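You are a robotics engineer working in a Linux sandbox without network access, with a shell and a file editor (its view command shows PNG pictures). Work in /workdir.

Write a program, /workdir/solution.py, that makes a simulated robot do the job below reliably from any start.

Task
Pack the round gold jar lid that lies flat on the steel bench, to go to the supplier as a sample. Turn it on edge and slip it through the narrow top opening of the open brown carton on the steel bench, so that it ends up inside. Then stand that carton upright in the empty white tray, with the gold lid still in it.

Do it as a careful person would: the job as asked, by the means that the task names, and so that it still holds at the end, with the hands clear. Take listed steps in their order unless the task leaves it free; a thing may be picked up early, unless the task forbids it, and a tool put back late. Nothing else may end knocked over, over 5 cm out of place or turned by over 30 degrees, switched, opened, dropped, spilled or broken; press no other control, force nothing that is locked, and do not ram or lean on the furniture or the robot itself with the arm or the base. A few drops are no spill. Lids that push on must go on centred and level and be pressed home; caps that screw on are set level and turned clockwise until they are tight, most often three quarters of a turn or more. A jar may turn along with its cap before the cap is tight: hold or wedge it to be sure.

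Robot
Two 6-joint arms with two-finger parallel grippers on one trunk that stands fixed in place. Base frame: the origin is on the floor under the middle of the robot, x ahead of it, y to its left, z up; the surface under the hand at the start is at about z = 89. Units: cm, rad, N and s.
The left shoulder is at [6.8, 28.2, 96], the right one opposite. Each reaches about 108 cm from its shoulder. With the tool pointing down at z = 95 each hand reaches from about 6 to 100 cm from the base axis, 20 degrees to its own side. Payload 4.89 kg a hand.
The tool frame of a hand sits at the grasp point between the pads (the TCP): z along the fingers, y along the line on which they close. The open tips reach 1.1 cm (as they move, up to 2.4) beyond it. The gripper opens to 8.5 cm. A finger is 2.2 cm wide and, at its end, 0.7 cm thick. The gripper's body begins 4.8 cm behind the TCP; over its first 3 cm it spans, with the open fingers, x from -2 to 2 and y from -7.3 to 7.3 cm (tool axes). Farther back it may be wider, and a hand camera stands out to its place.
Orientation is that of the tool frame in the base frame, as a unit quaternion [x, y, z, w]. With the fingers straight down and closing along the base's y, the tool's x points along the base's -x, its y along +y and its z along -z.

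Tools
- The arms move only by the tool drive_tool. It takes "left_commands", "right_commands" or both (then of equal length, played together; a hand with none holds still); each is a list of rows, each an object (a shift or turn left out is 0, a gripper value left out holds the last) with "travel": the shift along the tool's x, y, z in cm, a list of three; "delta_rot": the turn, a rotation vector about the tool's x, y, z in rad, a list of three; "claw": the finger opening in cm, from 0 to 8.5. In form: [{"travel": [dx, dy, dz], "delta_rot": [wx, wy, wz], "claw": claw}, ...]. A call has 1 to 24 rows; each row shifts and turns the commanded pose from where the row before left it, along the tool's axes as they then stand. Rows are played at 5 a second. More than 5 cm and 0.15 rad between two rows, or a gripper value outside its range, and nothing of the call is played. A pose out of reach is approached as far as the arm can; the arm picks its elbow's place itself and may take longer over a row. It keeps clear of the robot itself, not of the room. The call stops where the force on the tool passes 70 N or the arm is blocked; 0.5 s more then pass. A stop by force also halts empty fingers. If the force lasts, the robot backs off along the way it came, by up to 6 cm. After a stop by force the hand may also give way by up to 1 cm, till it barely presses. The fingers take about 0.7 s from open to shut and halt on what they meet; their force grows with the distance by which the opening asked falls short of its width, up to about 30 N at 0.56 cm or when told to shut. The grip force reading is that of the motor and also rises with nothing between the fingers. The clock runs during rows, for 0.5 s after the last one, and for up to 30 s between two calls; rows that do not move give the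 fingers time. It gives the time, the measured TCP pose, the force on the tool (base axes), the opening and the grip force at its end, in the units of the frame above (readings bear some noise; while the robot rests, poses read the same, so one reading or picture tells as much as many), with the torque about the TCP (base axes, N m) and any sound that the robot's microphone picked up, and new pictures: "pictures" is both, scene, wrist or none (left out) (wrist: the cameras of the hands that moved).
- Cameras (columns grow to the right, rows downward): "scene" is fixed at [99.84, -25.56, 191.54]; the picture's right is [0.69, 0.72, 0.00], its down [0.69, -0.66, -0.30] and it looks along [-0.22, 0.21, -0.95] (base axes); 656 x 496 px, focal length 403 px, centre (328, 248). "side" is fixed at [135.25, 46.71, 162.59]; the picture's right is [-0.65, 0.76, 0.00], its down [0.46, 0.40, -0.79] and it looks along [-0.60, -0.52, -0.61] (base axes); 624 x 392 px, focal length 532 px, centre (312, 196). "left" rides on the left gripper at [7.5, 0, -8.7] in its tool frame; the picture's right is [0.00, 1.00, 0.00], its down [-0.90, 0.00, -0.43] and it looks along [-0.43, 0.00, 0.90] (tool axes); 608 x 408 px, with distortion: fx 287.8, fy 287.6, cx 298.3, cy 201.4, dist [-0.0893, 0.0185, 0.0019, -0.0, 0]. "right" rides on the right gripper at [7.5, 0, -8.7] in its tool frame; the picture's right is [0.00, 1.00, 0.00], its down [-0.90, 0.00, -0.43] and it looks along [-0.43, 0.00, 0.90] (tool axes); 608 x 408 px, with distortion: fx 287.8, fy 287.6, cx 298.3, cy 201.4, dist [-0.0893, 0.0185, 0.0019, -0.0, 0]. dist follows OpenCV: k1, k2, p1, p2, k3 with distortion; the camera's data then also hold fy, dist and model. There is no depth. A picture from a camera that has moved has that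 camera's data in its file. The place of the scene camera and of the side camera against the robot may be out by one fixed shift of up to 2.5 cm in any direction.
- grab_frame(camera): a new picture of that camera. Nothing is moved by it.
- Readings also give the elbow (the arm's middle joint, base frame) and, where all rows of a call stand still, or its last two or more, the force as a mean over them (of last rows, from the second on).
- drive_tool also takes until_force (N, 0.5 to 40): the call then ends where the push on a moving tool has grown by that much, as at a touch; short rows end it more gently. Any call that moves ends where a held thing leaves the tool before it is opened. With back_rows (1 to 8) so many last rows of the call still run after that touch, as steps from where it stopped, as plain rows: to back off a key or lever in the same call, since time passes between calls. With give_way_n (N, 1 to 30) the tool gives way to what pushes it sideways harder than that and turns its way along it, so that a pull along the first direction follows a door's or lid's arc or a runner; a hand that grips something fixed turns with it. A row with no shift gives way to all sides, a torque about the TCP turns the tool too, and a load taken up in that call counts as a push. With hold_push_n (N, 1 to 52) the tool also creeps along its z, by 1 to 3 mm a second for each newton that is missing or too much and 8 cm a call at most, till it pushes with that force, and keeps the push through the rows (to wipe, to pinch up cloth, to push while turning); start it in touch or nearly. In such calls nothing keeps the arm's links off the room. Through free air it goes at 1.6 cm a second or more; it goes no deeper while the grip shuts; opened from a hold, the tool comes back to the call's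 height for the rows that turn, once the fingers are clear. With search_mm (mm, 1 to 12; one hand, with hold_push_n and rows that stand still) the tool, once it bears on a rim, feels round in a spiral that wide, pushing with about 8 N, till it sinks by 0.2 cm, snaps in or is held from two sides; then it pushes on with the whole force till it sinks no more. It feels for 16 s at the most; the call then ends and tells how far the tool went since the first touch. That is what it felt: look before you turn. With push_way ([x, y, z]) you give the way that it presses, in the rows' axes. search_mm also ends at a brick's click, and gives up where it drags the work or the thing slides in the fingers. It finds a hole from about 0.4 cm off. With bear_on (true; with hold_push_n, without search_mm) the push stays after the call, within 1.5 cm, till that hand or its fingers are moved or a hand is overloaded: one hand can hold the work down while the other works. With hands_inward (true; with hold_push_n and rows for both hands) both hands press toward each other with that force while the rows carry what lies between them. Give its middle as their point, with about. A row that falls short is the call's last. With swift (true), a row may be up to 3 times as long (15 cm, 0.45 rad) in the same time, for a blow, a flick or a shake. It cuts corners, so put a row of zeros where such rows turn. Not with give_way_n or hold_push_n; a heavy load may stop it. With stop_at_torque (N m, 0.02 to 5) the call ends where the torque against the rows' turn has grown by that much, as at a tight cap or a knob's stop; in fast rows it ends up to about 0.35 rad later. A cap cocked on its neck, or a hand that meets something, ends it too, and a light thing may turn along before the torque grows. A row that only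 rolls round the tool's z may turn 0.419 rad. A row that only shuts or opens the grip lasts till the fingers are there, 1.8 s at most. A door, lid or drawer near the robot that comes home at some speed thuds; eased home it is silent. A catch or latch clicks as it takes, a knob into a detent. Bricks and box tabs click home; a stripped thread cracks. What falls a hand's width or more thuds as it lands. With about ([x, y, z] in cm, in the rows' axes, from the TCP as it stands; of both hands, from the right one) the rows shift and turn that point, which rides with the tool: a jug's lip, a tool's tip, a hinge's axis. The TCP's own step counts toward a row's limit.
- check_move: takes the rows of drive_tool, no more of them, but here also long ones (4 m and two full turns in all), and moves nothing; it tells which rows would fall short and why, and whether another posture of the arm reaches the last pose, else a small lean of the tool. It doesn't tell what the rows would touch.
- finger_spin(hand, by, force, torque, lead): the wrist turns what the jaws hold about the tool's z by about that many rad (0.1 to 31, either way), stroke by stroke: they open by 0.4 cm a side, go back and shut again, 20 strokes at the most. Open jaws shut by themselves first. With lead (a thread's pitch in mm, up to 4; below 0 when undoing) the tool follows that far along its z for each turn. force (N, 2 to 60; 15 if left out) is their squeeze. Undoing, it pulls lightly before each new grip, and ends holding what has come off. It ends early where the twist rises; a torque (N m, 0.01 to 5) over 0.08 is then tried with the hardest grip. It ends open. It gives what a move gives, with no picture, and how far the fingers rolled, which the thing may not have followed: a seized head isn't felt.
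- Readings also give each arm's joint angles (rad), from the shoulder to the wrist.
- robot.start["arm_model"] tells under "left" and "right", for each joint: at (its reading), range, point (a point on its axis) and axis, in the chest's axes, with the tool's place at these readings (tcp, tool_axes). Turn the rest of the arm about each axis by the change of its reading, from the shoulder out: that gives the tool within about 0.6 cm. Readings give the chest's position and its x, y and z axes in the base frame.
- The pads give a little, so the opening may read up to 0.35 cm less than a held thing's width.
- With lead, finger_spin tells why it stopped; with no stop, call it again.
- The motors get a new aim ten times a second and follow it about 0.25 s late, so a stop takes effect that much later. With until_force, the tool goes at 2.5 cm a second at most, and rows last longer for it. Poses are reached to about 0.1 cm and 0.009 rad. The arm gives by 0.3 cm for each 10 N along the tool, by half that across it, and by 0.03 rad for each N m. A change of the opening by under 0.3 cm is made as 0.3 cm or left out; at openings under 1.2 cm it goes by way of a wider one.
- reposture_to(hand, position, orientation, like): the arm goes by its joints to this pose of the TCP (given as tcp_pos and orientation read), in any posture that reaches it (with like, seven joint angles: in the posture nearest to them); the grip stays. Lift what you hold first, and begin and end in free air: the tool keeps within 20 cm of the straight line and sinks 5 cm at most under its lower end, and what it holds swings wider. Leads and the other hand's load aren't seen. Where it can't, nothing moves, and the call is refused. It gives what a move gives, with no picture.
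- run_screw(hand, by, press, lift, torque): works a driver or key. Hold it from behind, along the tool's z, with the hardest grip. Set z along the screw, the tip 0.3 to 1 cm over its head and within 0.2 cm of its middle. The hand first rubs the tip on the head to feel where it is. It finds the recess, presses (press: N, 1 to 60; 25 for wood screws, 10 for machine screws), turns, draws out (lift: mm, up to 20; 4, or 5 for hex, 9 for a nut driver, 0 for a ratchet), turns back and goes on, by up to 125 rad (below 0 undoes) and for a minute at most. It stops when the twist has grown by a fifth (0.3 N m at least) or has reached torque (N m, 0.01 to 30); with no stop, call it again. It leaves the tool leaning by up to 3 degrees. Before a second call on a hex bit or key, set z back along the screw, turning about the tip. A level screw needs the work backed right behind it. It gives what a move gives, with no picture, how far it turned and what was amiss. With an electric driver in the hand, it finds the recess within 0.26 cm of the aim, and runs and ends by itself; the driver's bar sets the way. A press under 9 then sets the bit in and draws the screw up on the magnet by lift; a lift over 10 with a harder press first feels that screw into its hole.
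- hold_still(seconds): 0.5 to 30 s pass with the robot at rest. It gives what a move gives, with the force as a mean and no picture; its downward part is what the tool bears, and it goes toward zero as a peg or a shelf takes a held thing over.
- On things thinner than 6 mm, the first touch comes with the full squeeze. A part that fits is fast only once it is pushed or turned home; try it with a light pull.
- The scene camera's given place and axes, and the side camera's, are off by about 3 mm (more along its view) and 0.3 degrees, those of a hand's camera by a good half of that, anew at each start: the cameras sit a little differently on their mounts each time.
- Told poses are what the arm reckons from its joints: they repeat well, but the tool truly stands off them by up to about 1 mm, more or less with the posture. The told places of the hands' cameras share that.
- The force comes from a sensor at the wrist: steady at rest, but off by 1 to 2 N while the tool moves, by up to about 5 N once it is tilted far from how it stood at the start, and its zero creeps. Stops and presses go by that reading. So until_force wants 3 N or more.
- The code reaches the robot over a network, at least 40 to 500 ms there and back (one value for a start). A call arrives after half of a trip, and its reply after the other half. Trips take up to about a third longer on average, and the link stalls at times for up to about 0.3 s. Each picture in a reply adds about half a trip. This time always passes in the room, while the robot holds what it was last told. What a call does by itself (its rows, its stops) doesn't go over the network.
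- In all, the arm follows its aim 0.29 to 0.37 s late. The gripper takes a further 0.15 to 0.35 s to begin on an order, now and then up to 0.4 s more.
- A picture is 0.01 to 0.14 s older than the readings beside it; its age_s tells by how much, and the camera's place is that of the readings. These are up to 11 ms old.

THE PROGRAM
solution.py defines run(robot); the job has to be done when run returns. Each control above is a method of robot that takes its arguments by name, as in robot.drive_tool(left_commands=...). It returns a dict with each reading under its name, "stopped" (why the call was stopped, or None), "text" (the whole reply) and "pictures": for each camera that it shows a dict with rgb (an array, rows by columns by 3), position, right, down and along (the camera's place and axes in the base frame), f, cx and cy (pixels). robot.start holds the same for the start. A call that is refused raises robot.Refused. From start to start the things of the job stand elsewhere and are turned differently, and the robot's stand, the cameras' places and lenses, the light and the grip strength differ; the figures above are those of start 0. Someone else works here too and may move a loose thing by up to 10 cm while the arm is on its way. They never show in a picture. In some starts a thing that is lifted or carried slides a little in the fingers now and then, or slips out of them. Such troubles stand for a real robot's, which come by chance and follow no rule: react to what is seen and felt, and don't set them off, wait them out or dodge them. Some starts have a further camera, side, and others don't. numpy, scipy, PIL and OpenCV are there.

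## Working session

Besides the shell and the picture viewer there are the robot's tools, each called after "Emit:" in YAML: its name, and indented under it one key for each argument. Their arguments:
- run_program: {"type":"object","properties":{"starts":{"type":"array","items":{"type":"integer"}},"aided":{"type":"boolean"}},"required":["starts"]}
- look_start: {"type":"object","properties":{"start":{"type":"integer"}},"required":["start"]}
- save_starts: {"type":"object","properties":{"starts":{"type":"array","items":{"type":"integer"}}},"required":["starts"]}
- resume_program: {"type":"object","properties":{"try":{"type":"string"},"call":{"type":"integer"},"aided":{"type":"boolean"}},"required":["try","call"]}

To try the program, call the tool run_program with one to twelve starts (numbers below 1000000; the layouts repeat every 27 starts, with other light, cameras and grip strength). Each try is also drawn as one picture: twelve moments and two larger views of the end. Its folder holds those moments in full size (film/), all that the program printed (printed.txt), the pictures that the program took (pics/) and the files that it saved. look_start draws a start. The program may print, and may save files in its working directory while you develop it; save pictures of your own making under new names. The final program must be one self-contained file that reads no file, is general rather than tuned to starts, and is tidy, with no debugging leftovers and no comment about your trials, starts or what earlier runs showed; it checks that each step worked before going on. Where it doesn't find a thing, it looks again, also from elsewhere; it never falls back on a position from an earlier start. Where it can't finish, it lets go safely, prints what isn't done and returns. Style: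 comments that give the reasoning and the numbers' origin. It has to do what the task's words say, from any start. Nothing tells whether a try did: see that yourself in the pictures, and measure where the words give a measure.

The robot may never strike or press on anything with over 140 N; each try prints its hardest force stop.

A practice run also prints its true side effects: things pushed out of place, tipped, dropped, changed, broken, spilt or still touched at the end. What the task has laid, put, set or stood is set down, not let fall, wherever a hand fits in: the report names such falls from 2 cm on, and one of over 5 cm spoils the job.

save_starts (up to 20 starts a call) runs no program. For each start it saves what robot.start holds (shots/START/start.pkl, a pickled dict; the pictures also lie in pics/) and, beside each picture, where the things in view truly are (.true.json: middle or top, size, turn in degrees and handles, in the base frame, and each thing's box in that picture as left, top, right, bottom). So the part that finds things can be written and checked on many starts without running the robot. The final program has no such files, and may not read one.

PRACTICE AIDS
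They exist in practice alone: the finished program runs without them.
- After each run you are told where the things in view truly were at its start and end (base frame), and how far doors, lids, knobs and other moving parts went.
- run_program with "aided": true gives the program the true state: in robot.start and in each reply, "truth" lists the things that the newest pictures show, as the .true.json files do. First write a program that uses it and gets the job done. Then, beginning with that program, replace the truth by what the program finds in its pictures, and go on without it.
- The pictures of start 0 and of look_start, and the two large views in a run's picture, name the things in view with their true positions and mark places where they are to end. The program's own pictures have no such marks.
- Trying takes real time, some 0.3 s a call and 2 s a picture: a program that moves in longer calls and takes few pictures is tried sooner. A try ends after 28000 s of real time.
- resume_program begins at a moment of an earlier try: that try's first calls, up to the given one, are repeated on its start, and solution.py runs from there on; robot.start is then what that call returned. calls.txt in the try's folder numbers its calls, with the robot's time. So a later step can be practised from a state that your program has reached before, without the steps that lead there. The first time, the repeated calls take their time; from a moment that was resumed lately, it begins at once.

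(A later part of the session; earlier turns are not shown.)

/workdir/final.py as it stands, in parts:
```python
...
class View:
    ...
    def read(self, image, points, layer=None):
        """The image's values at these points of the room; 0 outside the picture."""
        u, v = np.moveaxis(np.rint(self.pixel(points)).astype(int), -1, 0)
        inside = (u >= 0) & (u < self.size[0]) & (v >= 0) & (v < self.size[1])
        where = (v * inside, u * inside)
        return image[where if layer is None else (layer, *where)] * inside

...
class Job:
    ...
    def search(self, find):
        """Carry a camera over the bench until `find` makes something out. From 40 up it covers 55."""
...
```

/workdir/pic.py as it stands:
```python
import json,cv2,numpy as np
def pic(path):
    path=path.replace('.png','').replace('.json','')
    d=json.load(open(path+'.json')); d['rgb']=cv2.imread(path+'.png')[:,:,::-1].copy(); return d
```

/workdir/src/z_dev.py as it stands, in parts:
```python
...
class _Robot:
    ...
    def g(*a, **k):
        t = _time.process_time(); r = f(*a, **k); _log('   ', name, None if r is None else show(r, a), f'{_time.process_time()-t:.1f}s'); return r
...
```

```bash
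cd /workdir && cat src/b_see.py
```

```text
# ---------------------------------------------------------------- seeing

# A thing counts as found from these mean edge strengths along its outline. One in plain view
# gives 0.5 to 0.7, and the steel's reflections give 0.1 to 0.2.
LID_FIT, CARTON_FIT, TRAY_FIT = 0.38, 0.3, 0.5
CUTTER_FIT = 0.4    # the share of its frame that has to show teal; fingers may hide a third
GOLDEN = 0.18       # half of the lid's score for gold
MOVED = 13.0        # how far from its last place a thing is sought: 10, and the cameras' doubt


class View:
    """One picture, freed of lens distortion and colour cast, with its edges and colours."""

    TURNS = 12      # edge directions, 15 degrees apart

    def __init__(self, picture):
        rgb = np.ascontiguousarray(picture["rgb"])
        lens = np.array([[picture["f"], 0, picture["cx"]],
                         [0, picture.get("fy", picture["f"]), picture["cy"]], [0, 0, 1]])
        if "dist" in picture:
            rgb = cv2.undistort(rgb, lens, np.array(picture["dist"], float))
        self.position = np.array(picture["position"], float)
        # Only the hand cameras have a distortion; the fixed ones may stand 2.5 cm off their given place.
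        self.doubt = 0.3 if "dist" in picture else 2.5
        self.matrix = lens @ np.array([picture["right"], picture["down"], picture["along"]])
        self.focal = picture["f"]
        self.size = rgb.shape[1::-1]
        rgb = self.balanced(cv2.GaussianBlur(rgb.astype(np.float32), (0, 0), 0.7))
        hue, saturation, self.bright = np.moveaxis(cv2.cvtColor(rgb / 255, cv2.COLOR_RGB2HSV), -1, 0)
        # Kraft card keeps a hue of 28 to 35 degrees and a saturation over 0.4 in any light.
        self.brown = ((hue > 22) & (hue < 42) & (saturation > 0.33)).astype(np.float32)
        self.teal = (hue > 140) & (hue < 185) & (saturation > 0.25) & (self.bright > 0.15)
        self.pale = ((saturation < 0.2) & (self.bright > 0.4)).astype(np.float32)
        # Gold lacks blue, while its red and green are alike: it scores about 0.35. The factor makes
        # card score 0, so in logarithms light that has come by way of the card changes nothing.
        red, green, blue = np.moveaxis(np.log(rgb + 10), -1, 0)
        self.gold = green - blue - 1.35 * np.abs(red - green)
        self.edges = self.edge_maps(rgb)

    @staticmethod
    def balanced(rgb):
        """The steel and the tray are grey, which tells the cast. Burnt-out pixels have none."""
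        some = rgb[::3, ::3].reshape(-1, 3)
        high, low = some.max(1), some.min(1)
        grey = some[(high > 70) & (high < 240) & (low > 0.55 * high)]
        if len(grey) < 100:
            return rgb
        cast = np.median(grey / grey.mean(1, keepdims=True), 0)
        share = np.clip((255 - rgb.max(2, keepdims=True)) / 30, 0, 1)
        return rgb / (1 + share * (cast - 1))

    def edge_maps(self, rgb):
        """For each direction, from 0 to 1: how much more the colour changes across it than along.

        The change is taken from the structure tensor, so a thin line counts as a step does.
        6 grey levels a pixel give one half: well over the grain and the blurred reflections.
        """
        dx = cv2.Sobel(rgb, cv2.CV_32F, 1, 0, scale=1 / 8)
        dy = cv2.Sobel(rgb, cv2.CV_32F, 0, 1, scale=1 / 8)
        xx, xy, yy = (cv2.GaussianBlur((a * b).mean(2), (0, 0), 0.8)
                      for a, b in ((dx, dx), (dx, dy), (dy, dy)))
        angles = np.arange(self.TURNS, dtype=np.float32)[:, None, None] * np.pi / self.TURNS
        sin, cos = np.sin(angles), np.cos(angles)
        across = np.sqrt(np.maximum(sin * sin * xx - 2 * sin * cos * xy + cos * cos * yy, 0))
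        excess = np.maximum(across - 1.5 * np.roll(across, self.TURNS // 2, 0), 0)
        return excess / (excess + 6)

    def disregard(self, balls):
        """What these balls hide is to count half way between being there and not being there."""
        hidden = np.zeros(self.brown.shape, np.uint8)
        depths = (balls[:, :3] - self.position) @ self.matrix[2]
        for ball, depth in zip(balls[depths > 4], depths[depths > 4]):
            middle = np.rint(self.pixel(ball[:3])).astype(int).tolist()
            cv2.circle(hidden, middle, round(ball[3] * self.focal / depth), 1, -1)
        self.brown[hidden > 0] = 0.5
        self.edges[:, hidden > 0] = 0.3

    def pixel(self, points):
        seen = (points - self.position) @ self.matrix.T
        return seen[..., :2] / np.maximum(seen[..., 2:], 1e-3)

    def on_level(self, pixel, z):
        """The point at height z that this pixel shows."""
        ray = np.linalg.solve(self.matrix, [*pixel, 1.0])
        return self.position + ray * (z - self.position[2]) / min(ray[2], -1e-3)

    def read(self, image, points, layer=None):
        """The image's values at these points of the room; 0 outside the picture."""
        u, v = np.moveaxis(np.rint(self.pixel(points)).astype(int), -1, 0)
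        inside = (u >= 0) & (u < self.size[0]) & (v >= 0) & (v < self.size[1])
        where = (v * inside, u * inside)
        return image[where if layer is None else (layer, *where)] * inside

    def shows(self, points):
        return self.read(self.bright >= 0, points)

    def on_edges(self, points, tangents, edges=None):
        """The edge strength at points of an outline, in the outline's direction there."""
        way = self.pixel(points + 0.1 * tangents) - self.pixel(points)
        layer = np.rint(np.arctan2(way[..., 1], way[..., 0]) * self.TURNS / np.pi).astype(int)
        return self.read(self.edges if edges is None else edges, points, layer % self.TURNS)

    def widened(self, image, slack, place):
        """The image's high values spread by as much as `slack` cm cover at that place."""
        reach = int(np.ceil(slack * self.focal / length(place - self.position)))
        return cv2.dilate(image, cv2.getStructuringElement(cv2.MORPH_ELLIPSE, (2 * reach + 1,) * 2))

    def widened_edges(self, slack, place):
        """The edges for a rough search in steps of twice the slack."""
        return np.array([self.widened(layer, slack, place) for layer in self.edges])


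def placed(points, poses, shift=True):
    """Model points at each of the poses (x, y, z, yaw, pitch about the model's x)."""
    axes = Rotation.from_euler("ZX", poses[:, 3:]).as_matrix()
    return points @ axes.transpose(0, 2, 1) + shift * poses[:, None, :3]


def outline(segments, spacing):
    """Evenly spaced points on the segments, and the segments' directions at them."""
    points, tangents = [], []
    for a, b in np.array(segments, float):
        count = max(1, round(np.linalg.norm(b - a) / spacing))
        points += [a + (b - a) * (i + 0.5) / count for i in range(count)]
        tangents += [unit(b - a)] * count
    return np.array(points), np.array(tangents)


def climb(score, pose, steps, rounds=4):
    """Go to the best of the neighbouring poses until none is better, with ever halved steps."""
    offsets = grid(*[(0, -s, s) if s else (0,) for s in steps])
    for _ in range(rounds):
        for _ in range(6):
            scores = score(pose + offsets)
            pose = pose + offsets[scores.argmax()]
            if scores.argmax() == 0:
                break
        offsets = offsets / 2
    return pose, scores.max()


def best_of(rated):
    """The thing with the highest rating over 0, from pairs of rating and thing; else None."""
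    return max([(0, None), *rated], key=lambda pair: pair[0])[1]


def in_work_area(place):
    return WORK_X[0] < place[0] < WORK_X[1] and WORK_Y[0] < place[1] < WORK_Y[1]


def circle(count):
    """Unit radii and tangents round a level circle."""
    angles = np.arange(count) * 2 * np.pi / count
    return heading(angles), heading(angles + np.pi / 2)


def gold_near(view, middle, radii):
    """How much more golden a disc is than its surroundings, at the most golden of three rings.

    In a lamp's reflection the lid's face burns out, and only its rounded edge stays golden.
    """
    rings = [view.read(view.gold, middle + radii * LID_RADIUS * r) for r in (0.5, 0.85, 0.97, 1.5)]
    return max(ring.mean() for ring in rings[:3]) - max(np.median(rings[3]), 0)


def find_lid(views, near=None):
    """The middle of the flat lying lid's foot, or None: a golden circle of the lid's size."""
    top = BENCH + LID_HEIGHT - 0.1
    radii, tangents = circle(32)
    ring = radii * (LID_RADIUS - 0.05)
    if near is None:
        area = grid(np.arange(*WORK_X, 0.5), np.arange(*WORK_Y, 0.5), [top])
    else:
        area = grid(*[np.arange(c - MOVED, c + MOVED, 0.4) for c in near[:2]], [top])
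    found = []
    for view in views:
        spots = area[view.shows(area)]
        if not len(spots):
            continue
        wide = view.widened_edges(0.2, spots[length(spots - view.position).argmin()])
        rough = view.on_edges(spots[:, None] + ring[::2], tangents[::2], wide).mean(1)
        for _ in range(6):
            spot = spots[rough.argmax()]
            rough[length(spots - spot) < LID_RADIUS] = 0
            spot, fit = climb(lambda s: view.on_edges(s[:, None] + ring, tangents).mean(1),
                              spot, (0.2, 0.2, 0), 3)
            gold = gold_near(view, spot, radii)
            # Round things that are not golden reach a fit of 0.6, so the edge alone must not do.
            rating = fit + 1.3 * min(gold, 0.3)
            if rating > 0.66 and gold > 0.05:
                found.append((rating - 0.04 * view.doubt, np.append(spot[:2], BENCH)))
    return best_of(found)


def find_lid_on_edge(view, foot, yaw):
    """Where along its axis the lid stands that was put on edge at this foot, or None.

    Its near edge shows all round, and of its far edge the top. It may have rolled against
    a finger; that is left out of the result, since the shutting jaws roll it back.
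    """
    radii, tangents = circle(40)
    top = radii[:, 1] > 0.5
    points = np.vstack([radii * 2.3 + UP * 0.72, radii[top] * LID_RADIUS - UP * 0.72])
    tangents = np.vstack([tangents, tangents[top]])
    axes = np.array([heading(yaw), heading(yaw + np.pi / 2), UP])

    def score(shifts, edges=None):
        middles = foot + LID_RADIUS * UP + shifts @ axes
        poses = np.column_stack([middles, np.tile((yaw + np.pi / 2, np.pi / 2), (len(middles), 1))])
        return view.on_edges(placed(points, poses), placed(tangents, poses, False), edges).mean(1)

    # From so near, the 0.2 by which the camera may sit off its place has to be allowed for in height too.
    shifts = grid(np.arange(-1.5, 1.55, 0.1), np.arange(-0.7, 0.75, 0.1), np.arange(-0.3, 0.35, 0.1))
    fits = score(shifts, view.widened_edges(0.05, foot))
    return foot + shifts[fits.argmax(), 0] * axes[0] if fits.max() > LID_FIT else None


def find_held_lid(view, pose):
    """How the lid sits in a hand at this pose, or None: its middle in the tool's frame, and the
    hand's pitch at which it is upright. The jaws leave it free to turn only about their line.

    The golden patch's reach in 24 directions is matched. That fits two tilts nearly alike,
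    mirrored about the line of sight; the edge of the face that shows tells them apart.
    """
    mask = cv2.morphologyEx((view.gold > GOLDEN).astype(np.uint8), cv2.MORPH_OPEN, np.ones((3, 3)))
    count, labels, stats, _ = cv2.connectedComponentsWithStats(mask)
    if count < 2:
        return None
    ways = circle(24)[0][:, :2]
    reach = (np.argwhere(labels == 1 + stats[1:, cv2.CC_STAT_AREA].argmax())[:, ::-1] @ ways.T).max(0)
    radii, tangents = circle(72)
    faces = np.array([radii * LID_RADIUS + UP * side * 0.72 for side in (1, -1)])

    def in_room(points, seat, shift=True):
        lid = [*(pose[:3] + tool_axes(pose) @ seat[:3]), pose[3] + np.pi / 2, np.pi / 2 - pose[4] + seat[3]]
        return placed(points.reshape(-1, 3), np.array([lid]), shift)[0].reshape(points.shape)

    def misfit(seat):
        return (view.pixel(in_room(faces, seat)) @ ways.T).max((0, 1)) - reach

    found = []
    for upright in np.radians(range(-90, 90, 30)):
        seat = least_squares(misfit, (0, 0, 0.5, upright), loss="soft_l1").x
        face = min(in_room(faces, seat), key=lambda face: length(face.mean(0) - view.position))
        edge, off = view.on_edges(face, in_room(tangents, seat, False)).mean(), np.abs(misfit(seat)).mean()
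        # In plain view it fits within 1.5 px; partly behind the flap it is off by 3 or more.
        if off < 2 and edge > 0.2 and length(seat[:3]) < 2 * LID_RADIUS:
            found.append((1 + edge - 0.2 * off, (seat[:3], wrapped(2 * seat[3]) / 2)))
    return best_of(found)


class Carton:
    """A pose of the carton: its mouth's middle, its yaw and its pitch about the long side.

    In the carton's own axes x runs along the mouth, y towards the flap and z up.
    """

    A, B = CARTON_HALF
    # Each panel as a corner and two sides: four walls, mouth, flap and tab. The mouth counts
    # as hiding what lies behind it, since the inside is too dark to show its edges.
    PANELS = np.array([
        [(-A, -B, 0), (2 * A, 0, 0), (0, 0, -CARTON_HEIGHT)],
        [(-A, B, 0), (2 * A, 0, 0), (0, 0, -CARTON_HEIGHT)],
        [(-A, -B, 0), (0, 2 * B, 0), (0, 0, -CARTON_HEIGHT)],
        [(A, -B, 0), (0, 2 * B, 0), (0, 0, -CARTON_HEIGHT)],
        [(-A, -B, 0), (2 * A, 0, 0), (0, 2 * B, 0)],
        [(-A, B, 0), (2 * A, 0, 0), (0, FLAP_TIP[0] - B, FLAP_TIP[1])],
        [(0.2 - A, *FLAP_TIP), (2 * A - 0.4, 0, 0), (0, *np.subtract(TAB_TIP, FLAP_TIP))]])
    CORNER, SIDE_1, SIDE_2 = PANELS.transpose(1, 0, 2)
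    EDGE, TANGENT = outline(
        [(c + s, c + s + t) for c, a, b in PANELS[:2] for s, t in ((0, b), (a, b))]
        + [(c + s, c + s + a) for c, a, b in PANELS[:4] for s in (0, b)]
        + [(c + s, c + s + t) for c, a, b in PANELS[5:] for s, t in ((0, b), (a, b), (b, a))], 0.7)
    SKIN = np.array([c + i * a + j * b for c, a, b in PANELS
                     for i, j in grid(np.linspace(0, 1, 5), np.linspace(0, 1, 5))])
    FINE_SKIN = np.array([c + i * a + j * b for c, a, b in PANELS
                          for i, j in grid(np.linspace(0, 1, 9), np.linspace(0, 1, 13))])
    MOUTH = grid(np.linspace(-2.6, 2.6, 5), (-0.9, 0, 0.9), [0])
    FLAP = grid(np.linspace(-2.6, 2.6, 5), (0.3, 0.55, 0.8), [0]) @ [
        (1, 0, 0), SIDE_2[5], (0, 0, 0)] + (0, B, 0)

    def __init__(self, pose):
        self.pose = np.array(pose, float)
        self.mouth = self.pose[:3]
        self.axes = Rotation.from_euler("ZX", self.pose[3:]).as_matrix()
        self.back = heading(self.pose[3] + np.pi / 2)

    def skin(self):
        return self.FINE_SKIN @ self.axes.T + self.mouth

    def hides(self, points, eye):
        """Which of these points, in the carton's axes, lie behind a panel as seen from the eye."""
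        ray = (eye - self.mouth) @ self.axes - points
        normal = np.cross(self.SIDE_1, self.SIDE_2)
        offset = points[:, None] - self.CORNER
        share = -(offset * normal).sum(2) / (ray @ normal.T + 1e-9)
        hit = offset + share[..., None] * ray[:, None]
        a, b = ((hit * side).sum(2) / (side * side).sum(1) for side in (self.SIDE_1, self.SIDE_2))
        return ((share > 1e-3) & (share < 1) & (a > 0) & (a < 1) & (b > 0) & (b < 1)).any(1)

    def scorer(self, view, edges=None):
        """A function that rates poses near this one by the share of outline that lies on edges."""
        free = ~self.hides(self.EDGE, view.position)
        points, tangents = self.EDGE[free], self.TANGENT[free]
        return lambda poses: view.on_edges(placed(points, poses), placed(tangents, poses, False),
                                           edges).mean(1)

    def brown_share(self, view, poses):
        return view.read(view.brown, placed(self.SKIN[::2] * 0.9, poses)).mean(1)

    def colour(self, view, poses):
        """From 0 to 0.5: the carton's place is brown, and its mouth is darker than its flap."""
        mouth, flap = (view.read(view.bright, placed(p, poses)).mean(1) for p in (self.MOUTH, self.FLAP))
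        darker = np.clip(2 * (flap - mouth) / (flap + mouth + 0.01), 0, 1)
        return 0.35 * self.brown_share(view, poses) + 0.15 * darker

    def gold_inside(self, view):
        """The golden area, in cm2, that shows through the mouth."""
        points = grid(np.arange(-3.1, 3.1, 0.05), np.arange(-1.5, 1.5, 0.05), [0]) @ self.axes.T + self.mouth
        return (view.read(view.gold, points) > GOLDEN).sum() * 0.05 ** 2

    def refined(self, view, bonus=0.0):
        """The best fit near this pose, after its rating; the rating is 0 if it is no carton."""
        pose, fit = climb(self.scorer(view), self.pose, (0.2, 0.2, 0, 0.04, 0))
        likely = fit > CARTON_FIT and self.brown_share(view, pose[None])[0] > 0.5
        return likely * (fit + self.colour(view, pose[None])[0] + bonus), Carton(pose)


def brown_spots(view, near):
    """Where on the bench the largest brown patches are that may be the carton."""
    mask = cv2.morphologyEx(view.brown.astype(np.uint8), cv2.MORPH_OPEN, np.ones((3, 3)))
    _, _, stats, middles = cv2.connectedComponentsWithStats(mask)
    spots = []
    for stat, middle in zip(stats[1:], middles[1:]):
        spot = view.on_level(middle, BENCH + 8)
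        area = stat[cv2.CC_STAT_AREA] * (np.linalg.norm(spot - view.position) / view.focal) ** 2
        # Even from straight above the carton covers 45 cm2; a third of that will do.
        if area > 15 and in_work_area(spot) and (near is None or length((spot - near)[:2]) < MOVED + 5):
            spots.append((area, spot))
    return [spot for _, spot in sorted(spots, key=lambda s: -s[0])[:3]]


def find_carton(view, tray, last=None):
    """The upright carton, or None. Every yaw is tried round each brown patch near its last place."""
    # Where the hand hides the flap, the carton fits both ways round; then it stands as it stood.
    found = [last.refined(view, 0.1)] if last else []
    for spot in brown_spots(view, last.mouth if last else None):
        wide = view.widened_edges(0.3, spot)
        shifts = grid(np.arange(-5.4, 5.5, 0.6), np.arange(-5.4, 5.5, 0.6), [0], [0], [0])
        rough = []
        for yaw in np.radians(np.arange(0, 360, 10)):
            guess = Carton([*spot[:2], floor_at(spot, tray) + CARTON_HEIGHT, yaw, 0])
            poses = guess.pose + shifts
            colour = guess.colour(view, poses)
            poses, colour = poses[np.argsort(-colour)[:120]], -np.sort(-colour)[:120]
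            scores = guess.scorer(view, wide)(poses) + colour
            rough.append((scores.max(), poses[scores.argmax()]))
        found += [Carton(pose).refined(view) for _, pose in sorted(rough, key=lambda r: -r[0])[:5]]
    return best_of(found)


class Tray:
    """A pose of the tray: the middle of its rim, and its yaw."""

    A, B = TRAY_HALF
    # The straight parts of the rim; its corners are rounded with about 2 cm.
    EDGE, TANGENT = outline([[(2 - A, B, 0), (A - 2, B, 0)], [(2 - A, -B, 0), (A - 2, -B, 0)],
                             [(A, 2 - B, 0), (A, B - 2, 0)], [(-A, 2 - B, 0), (-A, B - 2, 0)]], 1.5)
    FLOOR = grid(np.linspace(-13, 13, 6), np.linspace(-8, 8, 4), [TRAY_FLOOR - TRAY_RIM])

    def __init__(self, pose):
        self.pose = np.array(pose, float)
        self.middle = self.pose[:3]
        self.axes = Rotation.from_euler("Z", self.pose[3]).as_matrix()

    def rim(self):
        return self.EDGE @ self.axes.T + self.middle

    def depth_inside(self, points):
        """How far inside the rim these points lie, seen from above; below 0 outside."""
        return (TRAY_HALF - np.abs((points - self.middle) @ self.axes)[..., :2]).min(-1)


def find_tray(view, last=None, within=MOVED, least_fit=TRAY_FIT):
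    """The tray, or None: a pale rectangle of its size, of which an arm may hide a part."""
    def score(poses, edges=None, every=1):
        return view.on_edges(placed(Tray.EDGE[::every], poses),
                             placed(Tray.TANGENT[::every], poses, False), edges).mean(1)

    def refined(pose, bonus=0.0):
        pose, fit = climb(score, pose, (0.4, 0.4, 0, 0.02, 0), 3)
        return (fit > least_fit) * (fit + bonus), Tray(pose)

    top = [BENCH + TRAY_RIM - 0.1]
    if last is None:
        spots = grid(np.arange(WORK_X[0] + 8, WORK_X[1] + 12, 1.2), np.arange(*WORK_Y, 1.2), top, [0], [0])
    else:
        spots = grid(*[np.arange(c - within, c + within, 1.0) for c in last.middle[:2]], top, [0], [0])
    wide = view.widened_edges(0.6, np.median(spots[:, :3], 0))
    rough = []
    for yaw in np.radians(np.arange(0, 180, 5)):
        poses = spots + (0, 0, 0, yaw, 0)
        poses = poses[view.read(view.pale, placed(Tray.FLOOR, poses)).mean(1) > 0.35]
        if len(poses):
            scores = score(poses, wide, 2)
            rough.append((scores.max(), poses[scores.argmax()]))
    found = [refined(pose) for _, pose in sorted(rough, key=lambda r: -r[0])[:4]]
    return best_of(found + ([refined(last.pose, 0.1)] if last else []))


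def floor_at(place, tray):
    """The height of what a thing stands on at this place."""
    return BENCH + (TRAY_FLOOR if tray and tray.depth_inside(place) > 0 else 0)


class Cutter:
    """The teal soap cutter, whose raised frame overhangs the bench near the lid.

    Its axes start on the bench under the middle of its hinge. Two arches of 2.3 cm tube, 34 apart,
    bulge towards the robot; they are joined by the hinge, the wires' bar and the handle.
    """

    ARCH = [(0, 4.1), (-7, 6.7), (-12.5, 9.3), (-15.5, 14), (-15.8, 19), (-13.5, 23), (-8, 25), (4.5, 22.2)]
    FRAME = outline([[(a[0], y, a[1]), (b[0], y, b[1])]
                     for a, b in [*zip(ARCH, ARCH[1:]), ((-1.5, 25), (0, 29.3))] for y in (-17, 17)]
                    + [[(x, -17, z), (x, 17, z)] for x, z in ((0, 2), (3.3, 22), (0, 29.3))], 1.2)[0]
    # Its bed and the soap loaves to its right, 9 high, begin at the hinge's line.
    BLOCK = grid(np.arange(-2, 16, 2.5), np.arange(-52, 21, 2.5), np.arange(0, 11, 2.5))
    SKIN = np.vstack([(FRAME[:, None] + 1.3 * np.vstack([np.eye(3), -np.eye(3)])).reshape(-1, 3), BLOCK])

    def __init__(self, pose):
        self.pose = np.array(pose, float)

    def skin(self):
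        return placed(self.SKIN, self.pose[None])[0]


def find_cutter(views):
    """The cutter, or None: the place at which the most of its frame shows teal."""
    spots = grid(np.arange(WORK_X[0], WORK_X[1] + 20, 1.5), np.arange(-75, 75, 1.5), [BENCH], [0], [0])
    found = []
    for view in views:
        if view.teal.any():
            place = view.on_level(np.argwhere(view.teal).mean(0)[::-1], BENCH + 15)
            wide = view.widened(view.teal.astype(np.uint8), 0.5, place)
            rough = view.read(wide, placed(Cutter.FRAME[::3], spots)).mean(1)
            # Blurred, the mask is highest on the tubes' middle lines.
            soft = cv2.GaussianBlur(view.teal.astype(np.float32), (0, 0), 3)
            pose, fit = climb(lambda poses: view.read(soft, placed(Cutter.FRAME, poses)).mean(1),
                              spots[rough.argmax()], (0.8, 0.8, 0, 0.02, 0), 3)
            found.append(((fit > CUTTER_FIT) * (fit - 0.08 * view.doubt), Cutter(pose)))
    return best_of(found)
```

```bash
cd /workdir && cat lg.sh shw.py t_ev.py sm.py; python3 t_ev.py '0[12][089]*'
```

```text
#!/bin/bash
# lg.sh run_start from to : compact log
f=/workdir/runs/$1/log.txt
awk -v a=${2:-0} -v b=${3:-999} '{ if ($0 ~ /^#/) {n=substr($1,2)+0} if (n>=a && n<=b) print }' $f | sed 's/white drying tray.*//; s/soap box/box/; s/ q3 .* q6 [-0-9.]*//; s/the force on the tool changed.*/TOUCH/; s/; the commanded pose.*//; s/ [0-9.]*s$//' | cut -c1-170
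from ov import *
# shw.py cols run:n run:n ...
ims=[]
for a in sys.argv[2:]:
    run,ns=a.split(':'); P=pics('runs/'+run)
    for n in ns.split(','):
        im=cv2.resize(image(pic(P[int(n)][0])),(456,306)); cv2.putText(im,f'{run[-3:]} #{n}',(5,18),0,.6,(0,0,255),2); ims.append(im)
sheet(ims,int(sys.argv[1]))
import sys,glob,re,os,numpy as np
for run in sorted(glob.glob('runs/'+sys.argv[1])):
    if not os.path.exists(run+'/log.txt'): continue
    L=open(run+'/log.txt').read().split('\n'); out=[]; held=None; kind='low'; prev=None; lastp=None
    for i,l in enumerate(L):
        if 'find_lid_on_edge [' in l: kind='DEEP'
        if 'find_lid_on_edge None' in l: out.append('toppled')
        if l.startswith('>> take the lid'): kind='low'
        if l.startswith('>> shift the lid'): kind='top'
        m=re.search(r'find_held_lid (\[.*\]) up (\S+)',l)
        if m and held and (abs(float(m[2]))>33 or np.linalg.norm(eval(m[1]))>1): held['n']+=f' moved{m[1]}{m[2]}'
        m=re.match(r'#(\d+) t(\S+) (\w+) n\d+ p(\[.*?\]) o(\S+) g(\S+)',l)
        if not m: continue
        t,p,o,g=float(m[2]),eval(m[4]),float(m[5]),float(m[6])
        h=abs(o-4.7)<.3 and g>5
        if h and not held: held=dict(t=t,o=o,g=g,n='',k=kind,lo=o,gl=g)
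        elif h: held['lo']=o; held['gl']=g
        elif held and m[3]==prev:
            s=f"{held['k']} o{held['o']} g{held['g']:.0f}"
            if abs(held['lo']-held['o'])>.02 or abs(held['gl']-held['g'])>2.5: s+=f">o{held['lo']} g{held['gl']:.0f}"
            s+=held['n']
            if o<4.4:
                nxt=next((re.search(r'find_lid (\[.*?\]|None)',x)[1] for x in L[i:] if re.search(r'find_lid (\[|N)',x)),'')
                d=np.linalg.norm(np.subtract(eval(nxt)[:2],p[:2])).round(0) if nxt.startswith('[') else nxt
                s+=f" OUT#{m[1]} +{t-held['t']:.0f}s h{p[2]-89:.0f} d{d}"
            out.append(s); held=None
        prev=m[3]
    print(run[5:].replace('start',''),' | '.join(out))
import sys,glob,re
for run in sorted(glob.glob('/workdir/runs/'+sys.argv[1])):
    L=open(run+'/log.txt').read().split('\n'); o=[]; last=''
    for i,l in enumerate(L):
        if l.startswith('#'): last=l
        if l.startswith('!!'): o.append(last.split()[0]+' '+l[11:60])
        if 'find_' in l and ' None' in l and 'find_lid ' not in l and 'find_tray' not in l: o.append(last.split()[0]+l.split()[0]+'None')
        m=re.search(r'err \[(\S+), (\S+)\]',l)
        if m and 'pic s' not in last and max(abs(float(m[1])),abs(float(m[2])))>.6 and 'tray' not in l: o.append(f'{last.split()[0]} {l.split()[0]} err {m[1]},{m[2]}')
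        if 'on_edge' in l and 'shift' in l:
            m=re.search(r'shift (\S+)() true \[([^,]*)',l)
            if m: o.append(f'edge d{float(m[1])-float(m[3]):.2f} f{m[2]}')
    print(run.split('/')[-1],'; '.join(o))
010_111 low o4.72 g24 | DEEP o4.6 g21
010_112 low o4.67 g42 | DEEP o4.67 g42
010_117 low o4.68 g29 OUT#18 +2s h5 d0.0 | low o4.63 g26 OUT#37 +2s h5 d0.0 | low o4.73 g32>o4.63 g31 | DEEP o4.68 g26
010_118 low o4.64 g32 | DEEP o4.67 g32 OUT#27 +4s h15 d15.0 | low o4.72 g30 OUT#46 +4s h5 d4.0 | low o4.67 g36 | DEEP o4.67 g33
018_300 low o4.74 g25 | DEEP o4.64 g26>o4.67 g26 OUT#52 +31s h15 d4.0 | low o4.67 g25 | DEEP o4.64 g25 OUT#83 +1s h8 d6.0 | low o4.67 g26 OUT#107 +2s h5 d2.0 | low o4.67 g26 | DEEP o4.64 g26 OUT#137 +4s h19 d10.0 | low o4.64 g21 OUT#157 +2s h5 d1.0 | low o4.67 g26 | DEEP o4.67 g21>o4.67 g26
018_301 low o4.67 g35 | DEEP o4.73 g29
018_302 low o4.72 g41 | DEEP o4.68 g41
018_303 low o4.68 g31 | DEEP o4.68 g37
018_304 low o4.68 g23 | DEEP o4.68 g23
018_305 low o4.73 g18 | DEEP o4.73 g22
018_306 low o4.68 g34 | DEEP o4.68 g34
018_307 low o4.67 g34 | DEEP o4.64 g33
018_308 low o4.68 g26 | DEEP o4.72 g22
018_309 low o4.72 g29 | DEEP o4.67 g29
018_310 low o4.73 g43 | DEEP o4.68 g43 OUT#28 +4s h19 d4.0 | low o4.73 g43 | DEEP o4.68 g43
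018_311 low o4.68 g40 | DEEP o4.68 g41>o4.64 g34 | low o4.68 g40 | DEEP o4.64 g40 | low o4.72 g40 | DEEP o4.68 g40 OUT#141 +1s h8 d5.0 | low o4.68 g40 | DEEP o4.68 g40>o4.64 g39
019_300 low o4.74 g25 | DEEP o4.67 g25>o4.64 g24 moved[0.3, 0.05, 0.09]-89 | low o4.67 g26 | DEEP o4.67 g26 OUT#69 +6s h19 dNone
019_311 low o4.68 g39 | toppled | low o4.68 g40 | DEEP o4.68 g33 OUT#53 +1s h9 d5.0 | low o4.64 g40 | DEEP o4.6 g40 OUT#85 +4s h14 d5.0 | low o4.72 g40 OUT#106 +2s h5 d4.0 | low o4.68 g40 | DEEP o4.64 g40
019_312 low o4.64 g25 | DEEP o4.64 g24
019_313 low o4.72 g16 | DEEP o4.67 g20
019_314 low o4.62 g38 | DEEP o4.66 g38
019_315 low o4.72 g19 | DEEP o4.68 g23
019_316 low o4.68 g36 | DEEP o4.68 g32
019_317 low o4.72 g26 | DEEP o4.69 g26
019_318 low o4.68 g26 | DEEP o4.68 g21
019_319 low o4.73 g38 | DEEP o4.68 g37
019_320 low o4.72 g29>o4.67 g35 | DEEP o4.67 g35
019_321 low o4.71 g38 | DEEP o4.68 g39 moved[0.43, -0.11, 0.22]-85 | low o4.68 g38 | low o4.71 g38 | DEEP o4.65 g38
020_203 low o4.72 g41>o4.68 g40 | DEEP o4.68 g41 OUT#30 +6s h19 d9.0
020_223 low o4.67 g30 | DEEP o4.67 g24 OUT#28 +5s h15 d5.0 | low o4.67 g29 | DEEP o4.65 g30
020_300 low o4.74 g26>o4.67 g25 | DEEP o4.64 g25 OUT#30 +6s h7 d3.0 | low o4.67 g25 | toppled | low o4.67 g21 | DEEP o4.64 g26 OUT#88 +4s h7 d11.0 | low o4.67 g25 | DEEP o4.67 g20
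020_310 low o4.68 g43 | DEEP o4.65 g43
020_311 low o4.68 g40 | DEEP o4.68 g40
020_321 low o4.71 g38 | DEEP o4.68 g38>o4.65 g38 moved[-0.13, -0.09, 1.49]5 moved[-0.13, -0.09, 1.46]5 moved[-0.04, -0.1, 1.39]3 moved[-0.11, -0.07, 1.44]5
020_322 low o4.72 g28 | DEEP o4.68 g25
020_323 
020_324 low o4.68 g34 | DEEP o4.68 g35
020_325 low o4.73 g44 | DEEP o4.67 g44>o4.64 g44
020_326 low o4.68 g22 OUT#20 +3s h5 d2.0 | low o4.68 g22 | DEEP o4.72 g17 OUT#49 +2s h7 d0.0 | low o4.68 g22 | DEEP o4.63 g21 OUT#79 +4s h8 d4.0 | low o4.72 g18 | DEEP o4.63 g22
020_327 low o4.72 g43 | DEEP o4.68 g43 moved[0.67, -0.17, 0.16]-90 | low o4.68 g43 | DEEP o4.64 g43 OUT#66 +8s h19 dNone
```

```bash
cd /workdir && ./lg.sh 020_start327 10 75
```

```text
#10 t23.2 left n16 p[76.94, 29.3, 99.12] o7.06 g0.1 F[-2.2, 2.2, 1.1]   
#11 pic left
    find_lid [78.35, 25.05, 89.0] 
#12 t25.7 left n3 p[78.21, 26.18, 93.22] o7.06 g0.1 F[-2.4, 1.7, 0.5]   
#13 pic left
    find_lid [78.35, 24.95, 89.0] 
#14 pic scene
    find_tray [96.1, -28.3, 91.1] y139 
#15 pic scene
    find_carton [61.28, 6.06, 99.0] y-123 f0.58 gold 0.00 
#16 t28.7 left n4 p[78.08, 26.13, 91.53] o7.06 g0.0 F[-1.4, 2.1, 1.1]   
#17 t30.8 left n7 p[78.17, 26.06, 90.7] o7.06 g0.2 F[-2.1, 2.2, 1.6]  stopped in row 7 (left hand): TOUCH
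#18 t31.6 left n1 p[78.15, 26.06, 91.03] o7.06 g0.0 F[-2.0, 1.9, 0.5]   
#19 t34.1 left n3 p[78.16, 26.06, 91.05] o4.72 g43.3 F[-2.3, 1.8, 0.3]   
#20 t38.6 left n18 p[77.95, 23.89, 93.97] o4.72 g43.7 F[-0.7, 0.1, 0.9]   
#21 t40.8 left n9 p[77.9, 23.97, 92.34] o4.72 g43.2 F[-0.2, -1.0, 2.0]  stopped in row 8 (left hand): TOUCH
#22 t42.5 left n3 p[77.9, 23.96, 92.34] o5.69 g0.1 F[-0.5, -0.7, 0.8]   
#23 t44.3 left n6 p[77.69, 25.35, 91.63] o5.69 g0.1 F[-0.3, -0.6, 0.6]   
#24 pic left
    find_lid_on_edge [77.7, 25.05, 89.0] shift 0.30 true 
#25 t45.5 left n1 p[77.66, 25.09, 91.51] o5.69 g0.1 F[-0.2, 0.3, 0.1]   
#26 t47.4 left n3 p[77.66, 25.1, 91.52] o4.68 g43.2 F[-0.2, 0.4, 0.5]   
#27 t48.7 left n3 p[77.72, 25.05, 96.26] o4.68 g43.6 F[-0.8, 0.2, 0.0]   
>> put the lid in 2 ('left', 'side -1.0', 'pitch 0.0', 'ease 3.5')
#28 t54.2 left n24 p[71.68, 17.73, 105.92] o4.64 g42.0 F[0.2, 0.0, -0.2]   
#29 t56.5 left n8 p[62.0, 6.26, 108.3] o4.68 g42.7 F[-0.1, 0.1, -0.5]   
#30 pic left
    find_held_lid [0.67, -0.17, 0.16] up -90
!! SETBACK the lid has turned between the fingers
#31 pic scene
    find_carton [61.4, 6.04, 99.0] y-124 f0.51 gold 0.00 
#32 t58.5 left n1 p[62.03, 6.27, 108.38] o4.68 g42.8 F[0.1, 0.4, -0.4]   
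#33 t64.0 left n24 p[75.57, 22.45, 96.35] o4.64 g41.0 F[-0.7, -0.1, -0.6]   
#34 t66.0 left n7 p[77.64, 25.05, 96.28] o4.64 g41.6 F[-0.6, 0.0, 0.2]   
#35 t70.6 left n20 p[77.65, 25.05, 91.13] o4.68 g41.8 F[-0.6, 0.4, 1.1]  stopped in row 20 (left hand): TOUCH
#36 t72.5 left n3 p[77.65, 25.05, 91.13] o8.53 g0.0 F[-0.6, 0.5, 0.7]   
#37 t73.8 left n3 p[77.65, 25.05, 91.13] o8.53 g0.0 F[-0.8, 0.3, 0.3]   
#38 t75.3 left n4 p[77.64, 25.05, 98.07] o8.53 g0.1 F[-0.4, 0.2, -0.5]   
#39 t79.6 left n18 p[54.12, 44.86, 128.13] o8.53 g0.1 F[-0.3, 0.2, 0.4]   
#40 pic scene
#41 pic right
#42 pic left
#43 pic side
    find_tray [96.1, -28.3, 91.1] y139 
    find_tray [96.7, -27.7, 91.1] y139 
    find_carton [61.27, 6.02, 99.0] y-122 f0.56 gold 0.00 
    find_lid [77.5, 24.75, 89.0] 
>> look into the carton 84 ('left', 'ease 3.5')
#44 t86.2 left n12 p[63.0, 0.03, 108.35] o8.53 g0.0 F[0.2, -0.2, 0.6]   
#45 pic left
    find_carton [61.95, 6.19, 99.0] y-121 f0.61 gold 0.00 
>> take the lid 9 ('left', 'yaw 4.9', 'foot [77.5, 24.8, 89.0]', 'turn 0.0', 'pitch 0.0', 'ease 3.5')
#46 t92.9 left n24 p[75.55, 26.51, 108.31] o7.06 g0.1 F[-0.2, -0.6, 0.1]   
#47 t96.4 left n14 p[76.84, 28.81, 99.14] o7.06 g0.1 F[-1.6, 1.9, 1.3]   
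#48 pic left
    find_lid [78.15, 24.5, 89.0] 
#49 t98.0 left n3 p[77.9, 25.51, 93.16] o7.06 g0.2 F[-1.8, 1.9, 1.0]   
#50 pic left
    find_lid [78.15, 24.55, 89.0] 
#51 pic scene
    find_tray [96.1, -28.3, 91.1] y139 
#52 pic scene
    find_carton [61.27, 6.04, 99.0] y-123 f0.57 gold 0.00 
#53 t101.0 left n4 p[78.06, 25.66, 91.54] o7.06 g0.0 F[-1.9, 1.9, 0.7]   
#54 t103.1 left n7 p[77.94, 25.69, 90.69] o7.06 g0.0 F[-2.7, 1.7, 1.6]  stopped in row 7 (left hand): TOUCH
#55 t104.0 left n1 p[78.02, 25.6, 91.01] o7.06 g0.0 F[-1.9, 1.9, 0.4]   
#56 t106.5 left n3 p[78.01, 25.59, 91.03] o4.68 g43.2 F[-1.9, 2.0, 0.2]   
#57 t110.8 left n18 p[77.64, 23.34, 94.05] o4.68 g43.2 F[-0.1, -0.7, 1.0]   
#58 t113.0 left n9 p[77.71, 23.36, 92.4] o4.68 g42.9 F[-0.7, -0.8, 1.3]  stopped in row 8 (left hand): TOUCH
#59 t114.6 left n3 p[77.71, 23.36, 92.4] o5.69 g0.0 F[-0.6, -0.7, 1.2]   
#60 t116.5 left n6 p[77.55, 24.71, 91.61] o5.69 g0.0 F[0.3, -0.3, 0.5]   
#61 pic left
    find_lid_on_edge [77.55, 24.45, 89.0] shift 0.30 true 
#62 t117.7 left n1 p[77.54, 24.42, 91.48] o5.69 g0.1 F[-0.1, 0.1, -0.1]   
#63 t120.0 left n3 p[77.52, 24.43, 91.5] o4.64 g43.2 F[-0.9, 0.4, 2.5]   
#64 t121.3 left n3 p[77.61, 24.52, 96.29] o4.64 g42.8 F[-0.2, -0.2, -1.0]   
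>> put the lid in 2 ('left', 'side -1.0', 'pitch 0.0', 'ease 3.5')
#65 t126.8 left n24 p[71.59, 17.58, 108.25] o4.64 g43.1 F[-0.3, -0.1, -0.3]   
#66 t128.5 left n7 p[63.61, 8.22, 108.37] o3.56 g0.0 F[0.1, 0.0, -0.1] thud stopped in row 6 (left hand): the held thing left the tool
!! SETBACK the lid is not between the fingers
#67 pic scene
    find_carton [61.25, 6.14, 99.0] y-121 f0.52 gold 0.00 
#68 t131.8 left n10 p[53.96, 44.89, 128.03] o3.85 g0.0 F[-0.9, 0.6, 0.0] thud, thud, thud  
#69 pic scene
#70 pic right
#71 pic left
#72 pic side
    find_tray [96.1, -28.3, 91.1] y139 
    find_tray [96.7, -27.8, 91.1] y139 
    find_carton [61.27, 6.04, 99.0] y-123 f0.57 gold 0.00 
    find_lid None
>> look into the carton 84 ('left', 'ease 3.5')
#73 t138.2 left n11 p[59.61, 0.14, 108.04] o8.53 g0.1 F[-0.1, 0.6, -0.2]   
#74 pic left
    find_carton [62.07, 6.19, 99.0] y-121 f0.61 gold 0.00 
#75 t142.7 left n11 p[54.15, 45.04, 127.98] o8.5 g0.0 F[-0.9, 0.5, 0.1]   
```

```bash
cd /workdir && ./lg.sh 020_start203 15 48; cat runs/020_start203/printed.txt | head -20; ls runs/020_start203 runs/020_start203/film; sed -n 25,34p runs/020_start203/calls.txt | cut -c1-300
```

```text
#15 pic left
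    find_lid [68.15, 20.05, 89.0] 
#16 pic scene
    find_tray [69.2, -10.3, 91.1] y51 
#17 pic scene
    find_carton [49.61, 18.45, 99.0] y109 f0.60 gold 0.00 
#18 t25.7 left n4 p[67.94, 21.14, 91.47] o7.06 g0.0 F[1.1, -2.5, -3.3]   
#19 t27.7 left n7 p[67.95, 21.14, 90.77] o7.06 g0.1 F[1.1, -3.1, -2.7]  stopped in row 7 (left hand): TOUCH
#20 t28.7 left n1 p[67.95, 21.14, 91.05] o7.06 g0.1 F[1.0, -2.8, -3.6]   
#21 t31.3 left n3 p[67.95, 21.14, 91.05] o4.72 g41.3 F[0.8, -2.9, -3.6]   
#22 t35.7 left n18 p[68.42, 18.5, 94.01] o4.68 g40.6 F[0.1, 0.7, 1.1]   
#23 t37.8 left n9 p[68.46, 18.51, 92.63] o4.68 g40.5 F[0.0, 1.2, 1.9]  stopped in row 7 (left hand): TOUCH
#24 t39.5 left n3 p[68.46, 18.51, 92.63] o5.69 g0.0 F[-0.1, 0.8, 1.7]   
#25 t41.5 left n6 p[68.11, 19.99, 91.55] o5.69 g0.1 F[-0.1, -0.2, 0.1]   
#26 pic left
    find_lid_on_edge [68.2, 19.65, 89.0] shift 0.30 true 
#27 t42.7 left n1 p[68.23, 19.64, 91.48] o5.69 g0.0 F[-0.2, 0.1, -0.3]   
#28 t45.4 left n3 p[68.2, 19.64, 91.47] o4.68 g41.1 F[-0.1, 0.0, -0.1]   
#29 t46.8 left n3 p[68.27, 19.73, 96.34] o4.68 g41.3 F[0.5, 0.2, -0.3]   
>> put the lid in 2 ('left', 'side 1.0', 'pitch 0.0', 'ease 3.5')
#30 t51.7 left n21 p[49.35, 19.37, 108.42] o3.85 g0.0 F[0.3, 0.0, 0.1]  stopped in row 21 (left hand): the held thing left the tool
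!! SETBACK the lid is not between the fingers
#31 pic scene
    find_carton [49.41, 18.25, 99.0] y114 f0.44 gold 12.02 
#32 t54.9 left n8 p[54.01, 44.97, 127.98] o3.85 g0.1 F[0.8, -0.4, -0.9]   
#33 pic scene
#34 pic right
#35 pic left
#36 pic side
    find_tray [69.2, -10.4, 91.1] y51 
    find_tray [68.3, -9.6, 91.1] y52 
    find_carton [49.68, 18.35, 99.0] y111 f0.59 gold 14.33 
    find_lid [42.15, 13.85, 89.0] 
>> look into the carton 80 ('left', 'ease 3.5')
#37 t61.9 left n9 p[52.68, 13.03, 108.26] o8.53 g0.0 F[-0.3, 0.4, 0.6]   
#38 pic left
    find_carton [48.41, 19.31, 99.0] y108 f0.44 gold 13.69 
!! SETBACK the lid lies on top of the carton
#39 pic scene
    find_carton None
#40 pic right
    find_carton None
#41 pic left
    find_carton [48.44, 19.29, 99.0] y108 f0.43 gold 13.72 
#42 t66.6 left n9 p[54.02, 45.0, 127.95] o8.53 g0.0 F[0.4, 0.0, -0.7]   
#43 pic scene
#44 pic right
#45 pic left
#46 pic side
    find_tray [69.2, -10.3, 91.1] y51 
    find_tray [68.3, -9.6, 91.1] y51 
    find_carton [49.67, 18.35, 99.0] y112 f0.59 gold 14.11 
    find_lid [42.0, 13.7, 89.0] 
>> look into the carton 80 ('left', 'ease 3.5')
#47 t72.5 left n9 p[54.14, 14.02, 108.23] o8.53 g0.1 F[-0.6, 0.0, 0.5]   
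#48 pic left
    find_carton [48.41, 19.22, 99.0] y109 f0.39 gold 13.68 
!! SETBACK the lid lies on top of the carton
Setback: the lid is not between the fingers
Setback: the lid lies on top of the carton
Setback: the lid lies on top of the carton
Setback: the lid lies on top of the carton
Setback: the lid lies on top of the carton
Setback: the lid lies on top of the carton
Setback: the lid lies on top of the carton
Setback: the lid lies on top of the carton
Setback: the lid lies on top of the carton
Setback: the lid lies on top of the carton
Setback: the lid lies on top of the carton
Setback: the lid lies on top of the carton
Setback: the lid lies on top of the carton
Setback: the lid lies on top of the carton
Not done: the lid is not in the carton, and the carton does not stand in the tray.
runs/020_start203:
calls.txt
film
film.png
log.txt
pics
printed.txt
solution.py

runs/020_start203/film:
00_0s.png
01_23s.png
02_41s.png
03_62s.png
04_73s.png
05_88s.png
06_106s.png
07_119s.png
08_133s.png
09_155s.png
10_178s.png
11_200s.png
25 41.5 s drive_tool
26 41.6 s grab_frame
27 42.7 s drive_tool
28 45.4 s drive_tool
29 46.8 s drive_tool
30 51.7 s drive_tool
31 51.8 s grab_frame
32 54.9 s drive_tool
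33 55.0 s grab_frame
34 55.3 s grab_frame
```

```bash
cd /workdir && cat > t_mv.py <<'EOF'
import sys,glob,re,os,numpy as np
# in which phase did the carton / lid turn up elsewhere (hand or scene camera), not moved by the robot?
for run in sorted(glob.glob('runs/*')):
    if not os.path.exists(run+'/log.txt'): continue
    L=open(run+'/log.txt').read().split('\n'); last=None; phase=''; out=[]; n=''; carried=False
    for l in L:
        if l.startswith('>>'): phase=' '.join(l.split()[1:4])
        if l.startswith('#'): n=l.split()[0]
        m=re.match(r'#(\d+) t(\S+) (\w+) n\d+ p(\[.*?\]) o(\S+) g(\S+)',l)
        if m and abs(float(m[5])-7.25)<.3 and float(m[6])>3: last=None
        m=re.search(r'find_carton (\[.*?\])',l)
        if m:
            p=np.array(eval(m[1]))
            if last is not None and np.linalg.norm(p[:2]-last[:2])>3.4: out.append(f'{n} [{phase}] {np.linalg.norm(p[:2]-last[:2]):.1f}')
            last=p
    if out: print(run[5:],out[:4])
EOF
python3 t_mv.py; ls runs | sed 's/_.*//' | uniq -c | tr '\n' ' '
```

```text
012_start221 ['#78 [put the lid] 5.2']
018_start311 ['#39 [put the lid] 3.6', '#102 [put the lid] 3.4']
      1 003       1 004       1 005       3 006       1 007       3 008      12 009       4 010      12 011       8 012       1 013       1 014       6 015       1 016       4 017      12 018      12 019      12 020 
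```

```bash
cd /workdir && ./lg.sh 020_start323 0 22; cat t_plan2.py
```

```text
#1 t2.5 left n8 p[53.97, 44.94, 128.05] o8.52 g0.1 F[-0.3, -0.8, 0.5]   
#2 t4.7 right n6 p[54.01, -44.94, 128.01] o8.52 g0.0 F[-1.9, 0.7, 0.4]   
#3 pic scene
#4 pic right
#5 pic left
#6 pic side
    find_cutter [100.3, 44.8, 89.0, 0.0, 0.0]
    find_tray [98.2, -39.0, 91.1] y91 
    find_tray [98.3, -38.4, 91.1] y92 
    find_carton [67.03, -16.08, 99.0] y139 f0.51 gold 0.00 
    find_lid [74.0, 13.9, 89.0] 
>> look into the carton 67 ('right', 'ease 3.5')
#7 t13.1 right n10 p[67.71, -13.09, 106.85] o8.52 g0.1 F[-1.9, 0.0, -0.1]   
#8 pic right
    find_carton [68.18, -15.85, 99.0] y138 f0.63 gold 0.00 
>> take the lid 1 ('right', 'yaw 6.1', 'foot [69.0, 14.6, 89.0]', 'turn -0.7', 'pitch 0.0', 'ease 0.8')
#9 t20.8 right n24 p[67.88, 12.74, 102.25] o7.05 g0.0 F[-2.8, -0.3, 2.7]   
#10 t22.2 right n2 p[69.98, 14.36, 99.23] o7.05 g0.1 F[-2.9, -0.7, 3.2]   
#11 pic right
    find_lid [74.6, 15.3, 89.0] 
>> take the lid 0 []
!! SETBACK no hand has room to take the lid
#12 pic scene
    find_carton [66.96, -16.05, 99.0] y139 f0.48 gold 0.00 
#13 t26.5 right n3 p[69.99, 14.37, 99.2] o8.52 g0.1 F[-2.4, -0.9, 2.8]   
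#14 t28.3 right n4 p[70.02, 14.39, 106.17] o8.52 g0.1 F[-2.4, -0.8, 3.3]   
#15 t34.3 right n24 p[56.36, -36.8, 128.23] o8.52 g0.1 F[-0.5, 0.8, 0.2]   
#16 t36.1 right n3 p[54.0, -44.95, 128.01] o8.52 g0.0 F[-1.1, 0.9, 0.3]   
#17 pic scene
#18 pic right
#19 pic left
#20 pic side
    find_tray [98.2, -39.0, 91.1] y91 
    find_tray [98.3, -38.4, 91.1] y92 
    find_carton [67.05, -16.1, 99.0] y138 f0.51 gold 0.00 
    find_lid [73.9, 13.95, 89.0] 
>> look into the carton 67 ('right', 'ease 3.5')
#21 t45.5 right n10 p[67.08, -13.12, 107.02] o8.52 g0.0 F[-1.6, 0.4, 0.8]   
#22 pic right
    find_carton [68.24, -15.76, 99.0] y138 f0.64 gold 0.00 
>> take the lid 1 ('right', 'yaw 6.1', 'foot [68.9, 14.6, 89.0]', 'turn -0.7', 'pitch 0.0', 'ease 0.8')
from t_plan import *
for i in range(27):
    j,s=job_for(i); t0=time.time(); o=f'{i:2d} '
    P=j.lid_plans(j.lid,j.carton); t1=time.time()
    if P:
        p=P[0]; h=p.hand; w=h.route(p.start,j.things(h,j.carton),7)
        o+=f'{h.name} n{len(P)} yaw {np.degrees(wrapped(p.yaw)):.0f} back {length(p.foot-j.lid):.0f} turn {p.turn} pitch {p.pitch} e{p.ease:.1f} way {None if w is None else len(w)} '
        put(h,tip_pose(p.foot,5.2,p.yaw+p.turn,p.pitch)); h.load=lid_load(None,np.array([0,0,.2])); D=j.drop_plans(h,j.carton,[p.pitch]); w=h.route(D[0].start,j.things(h,j.carton),4.7); h.load=None
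        o+=f'drop side {D[0].side} e{D[0].ease:.1f} way {None if w is None else (len(w),len(sampled(w,2.5,.12)),round(w[:,2].max()),"climb",round(length((w[-1]-w[-2])[:2])),"of",round(length((w[-1]-w[0])[:2])),"turn",round(w[-1,3]-w[0,3],1))} '; put(h,h.park)
    else: o+='NO PICK '
    t2=time.time(); C=j.tray_plans(j.carton)
    if C: c=C[0]; o+=f'| {c.hand.name} {c.side} {c.lean} depth {j.tray.depth_inside(c.goal[:3]):.1f} turn {np.degrees(c.goal[3]-c.start[3]):.0f} e{c.ease:.1f}'
    else: o+='| NO CARRY'
    print(o,round(t1-t0,1),round(time.time()-t2,1))
```

```bash
cd /workdir && ls runs/020_start203/pics | head -30 | tr '\n' ' '; cat ov.py | head -40
```

```text
000_left.json 000_left.png 000_right.json 000_right.png 000_scene.json 000_scene.png 000_side.json 000_side.png 003_scene.json 003_scene.png 004_right.json 004_right.png 005_left.json 005_left.png 006_side.json 006_side.png 009_left.json 009_left.png 013_left.json 013_left.png 015_left.json 015_left.png 017_left.json 017_left.png 018_scene.json 018_scene.png 019_scene.json 019_scene.png 031_left.json 031_left.png import sys,glob,re,os
from final import *
from pic import pic
def pics(run):
    """(png path, log line) for each picture in order"""
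    files=sorted(f for f in glob.glob(f'{run}/pics/*.png') if not os.path.basename(f).startswith('000'))
    lines=[l for l in open(f'{run}/log.txt') if re.match(r'#\d+ pic',l)]
    return {int(re.match(r'#(\d+)',l)[1]):(f,l) for f,l in zip(files,lines)}
def true(line,name):
    m=re.search(name+r': (\[.*?\]) y(\S+) t(\S+)',line)
    return m and (np.array(eval(m[1])),float(m[2]),m[3])
def image(p):
    rgb=p['rgb']
    if 'dist' in p: rgb=cv2.undistort(rgb,np.array([[p['f'],0,p['cx']],[0,p['fy'],p['cy']],[0,0,1]]),np.array(p['dist'],float))
    return rgb[:,:,::-1].copy()
def crop(im,v,centre,half,size=500,marks=()):
    c=v.pixel(centre); h=half*v.focal/length(centre-v.position); S=size/2/h
    M=np.array([[S,0,size/2-S*c[0]],[0,S,size/2-S*c[1]]]); o=cv2.warpAffine(im,M,(size,size),flags=cv2.INTER_CUBIC)
    for P,col in marks:
        for q in v.pixel(P): cv2.circle(o,tuple(np.rint(M@[*q,1]).astype(int)),1,col,-1)
    return o
def sheet(ims,cols,out='v/a.png'):
    while len(ims)%cols: ims.append(ims[0]*0)
    cv2.imwrite(out,np.vstack([np.hstack(ims[i:i+cols]) for i in range(0,len(ims),cols)]))
```

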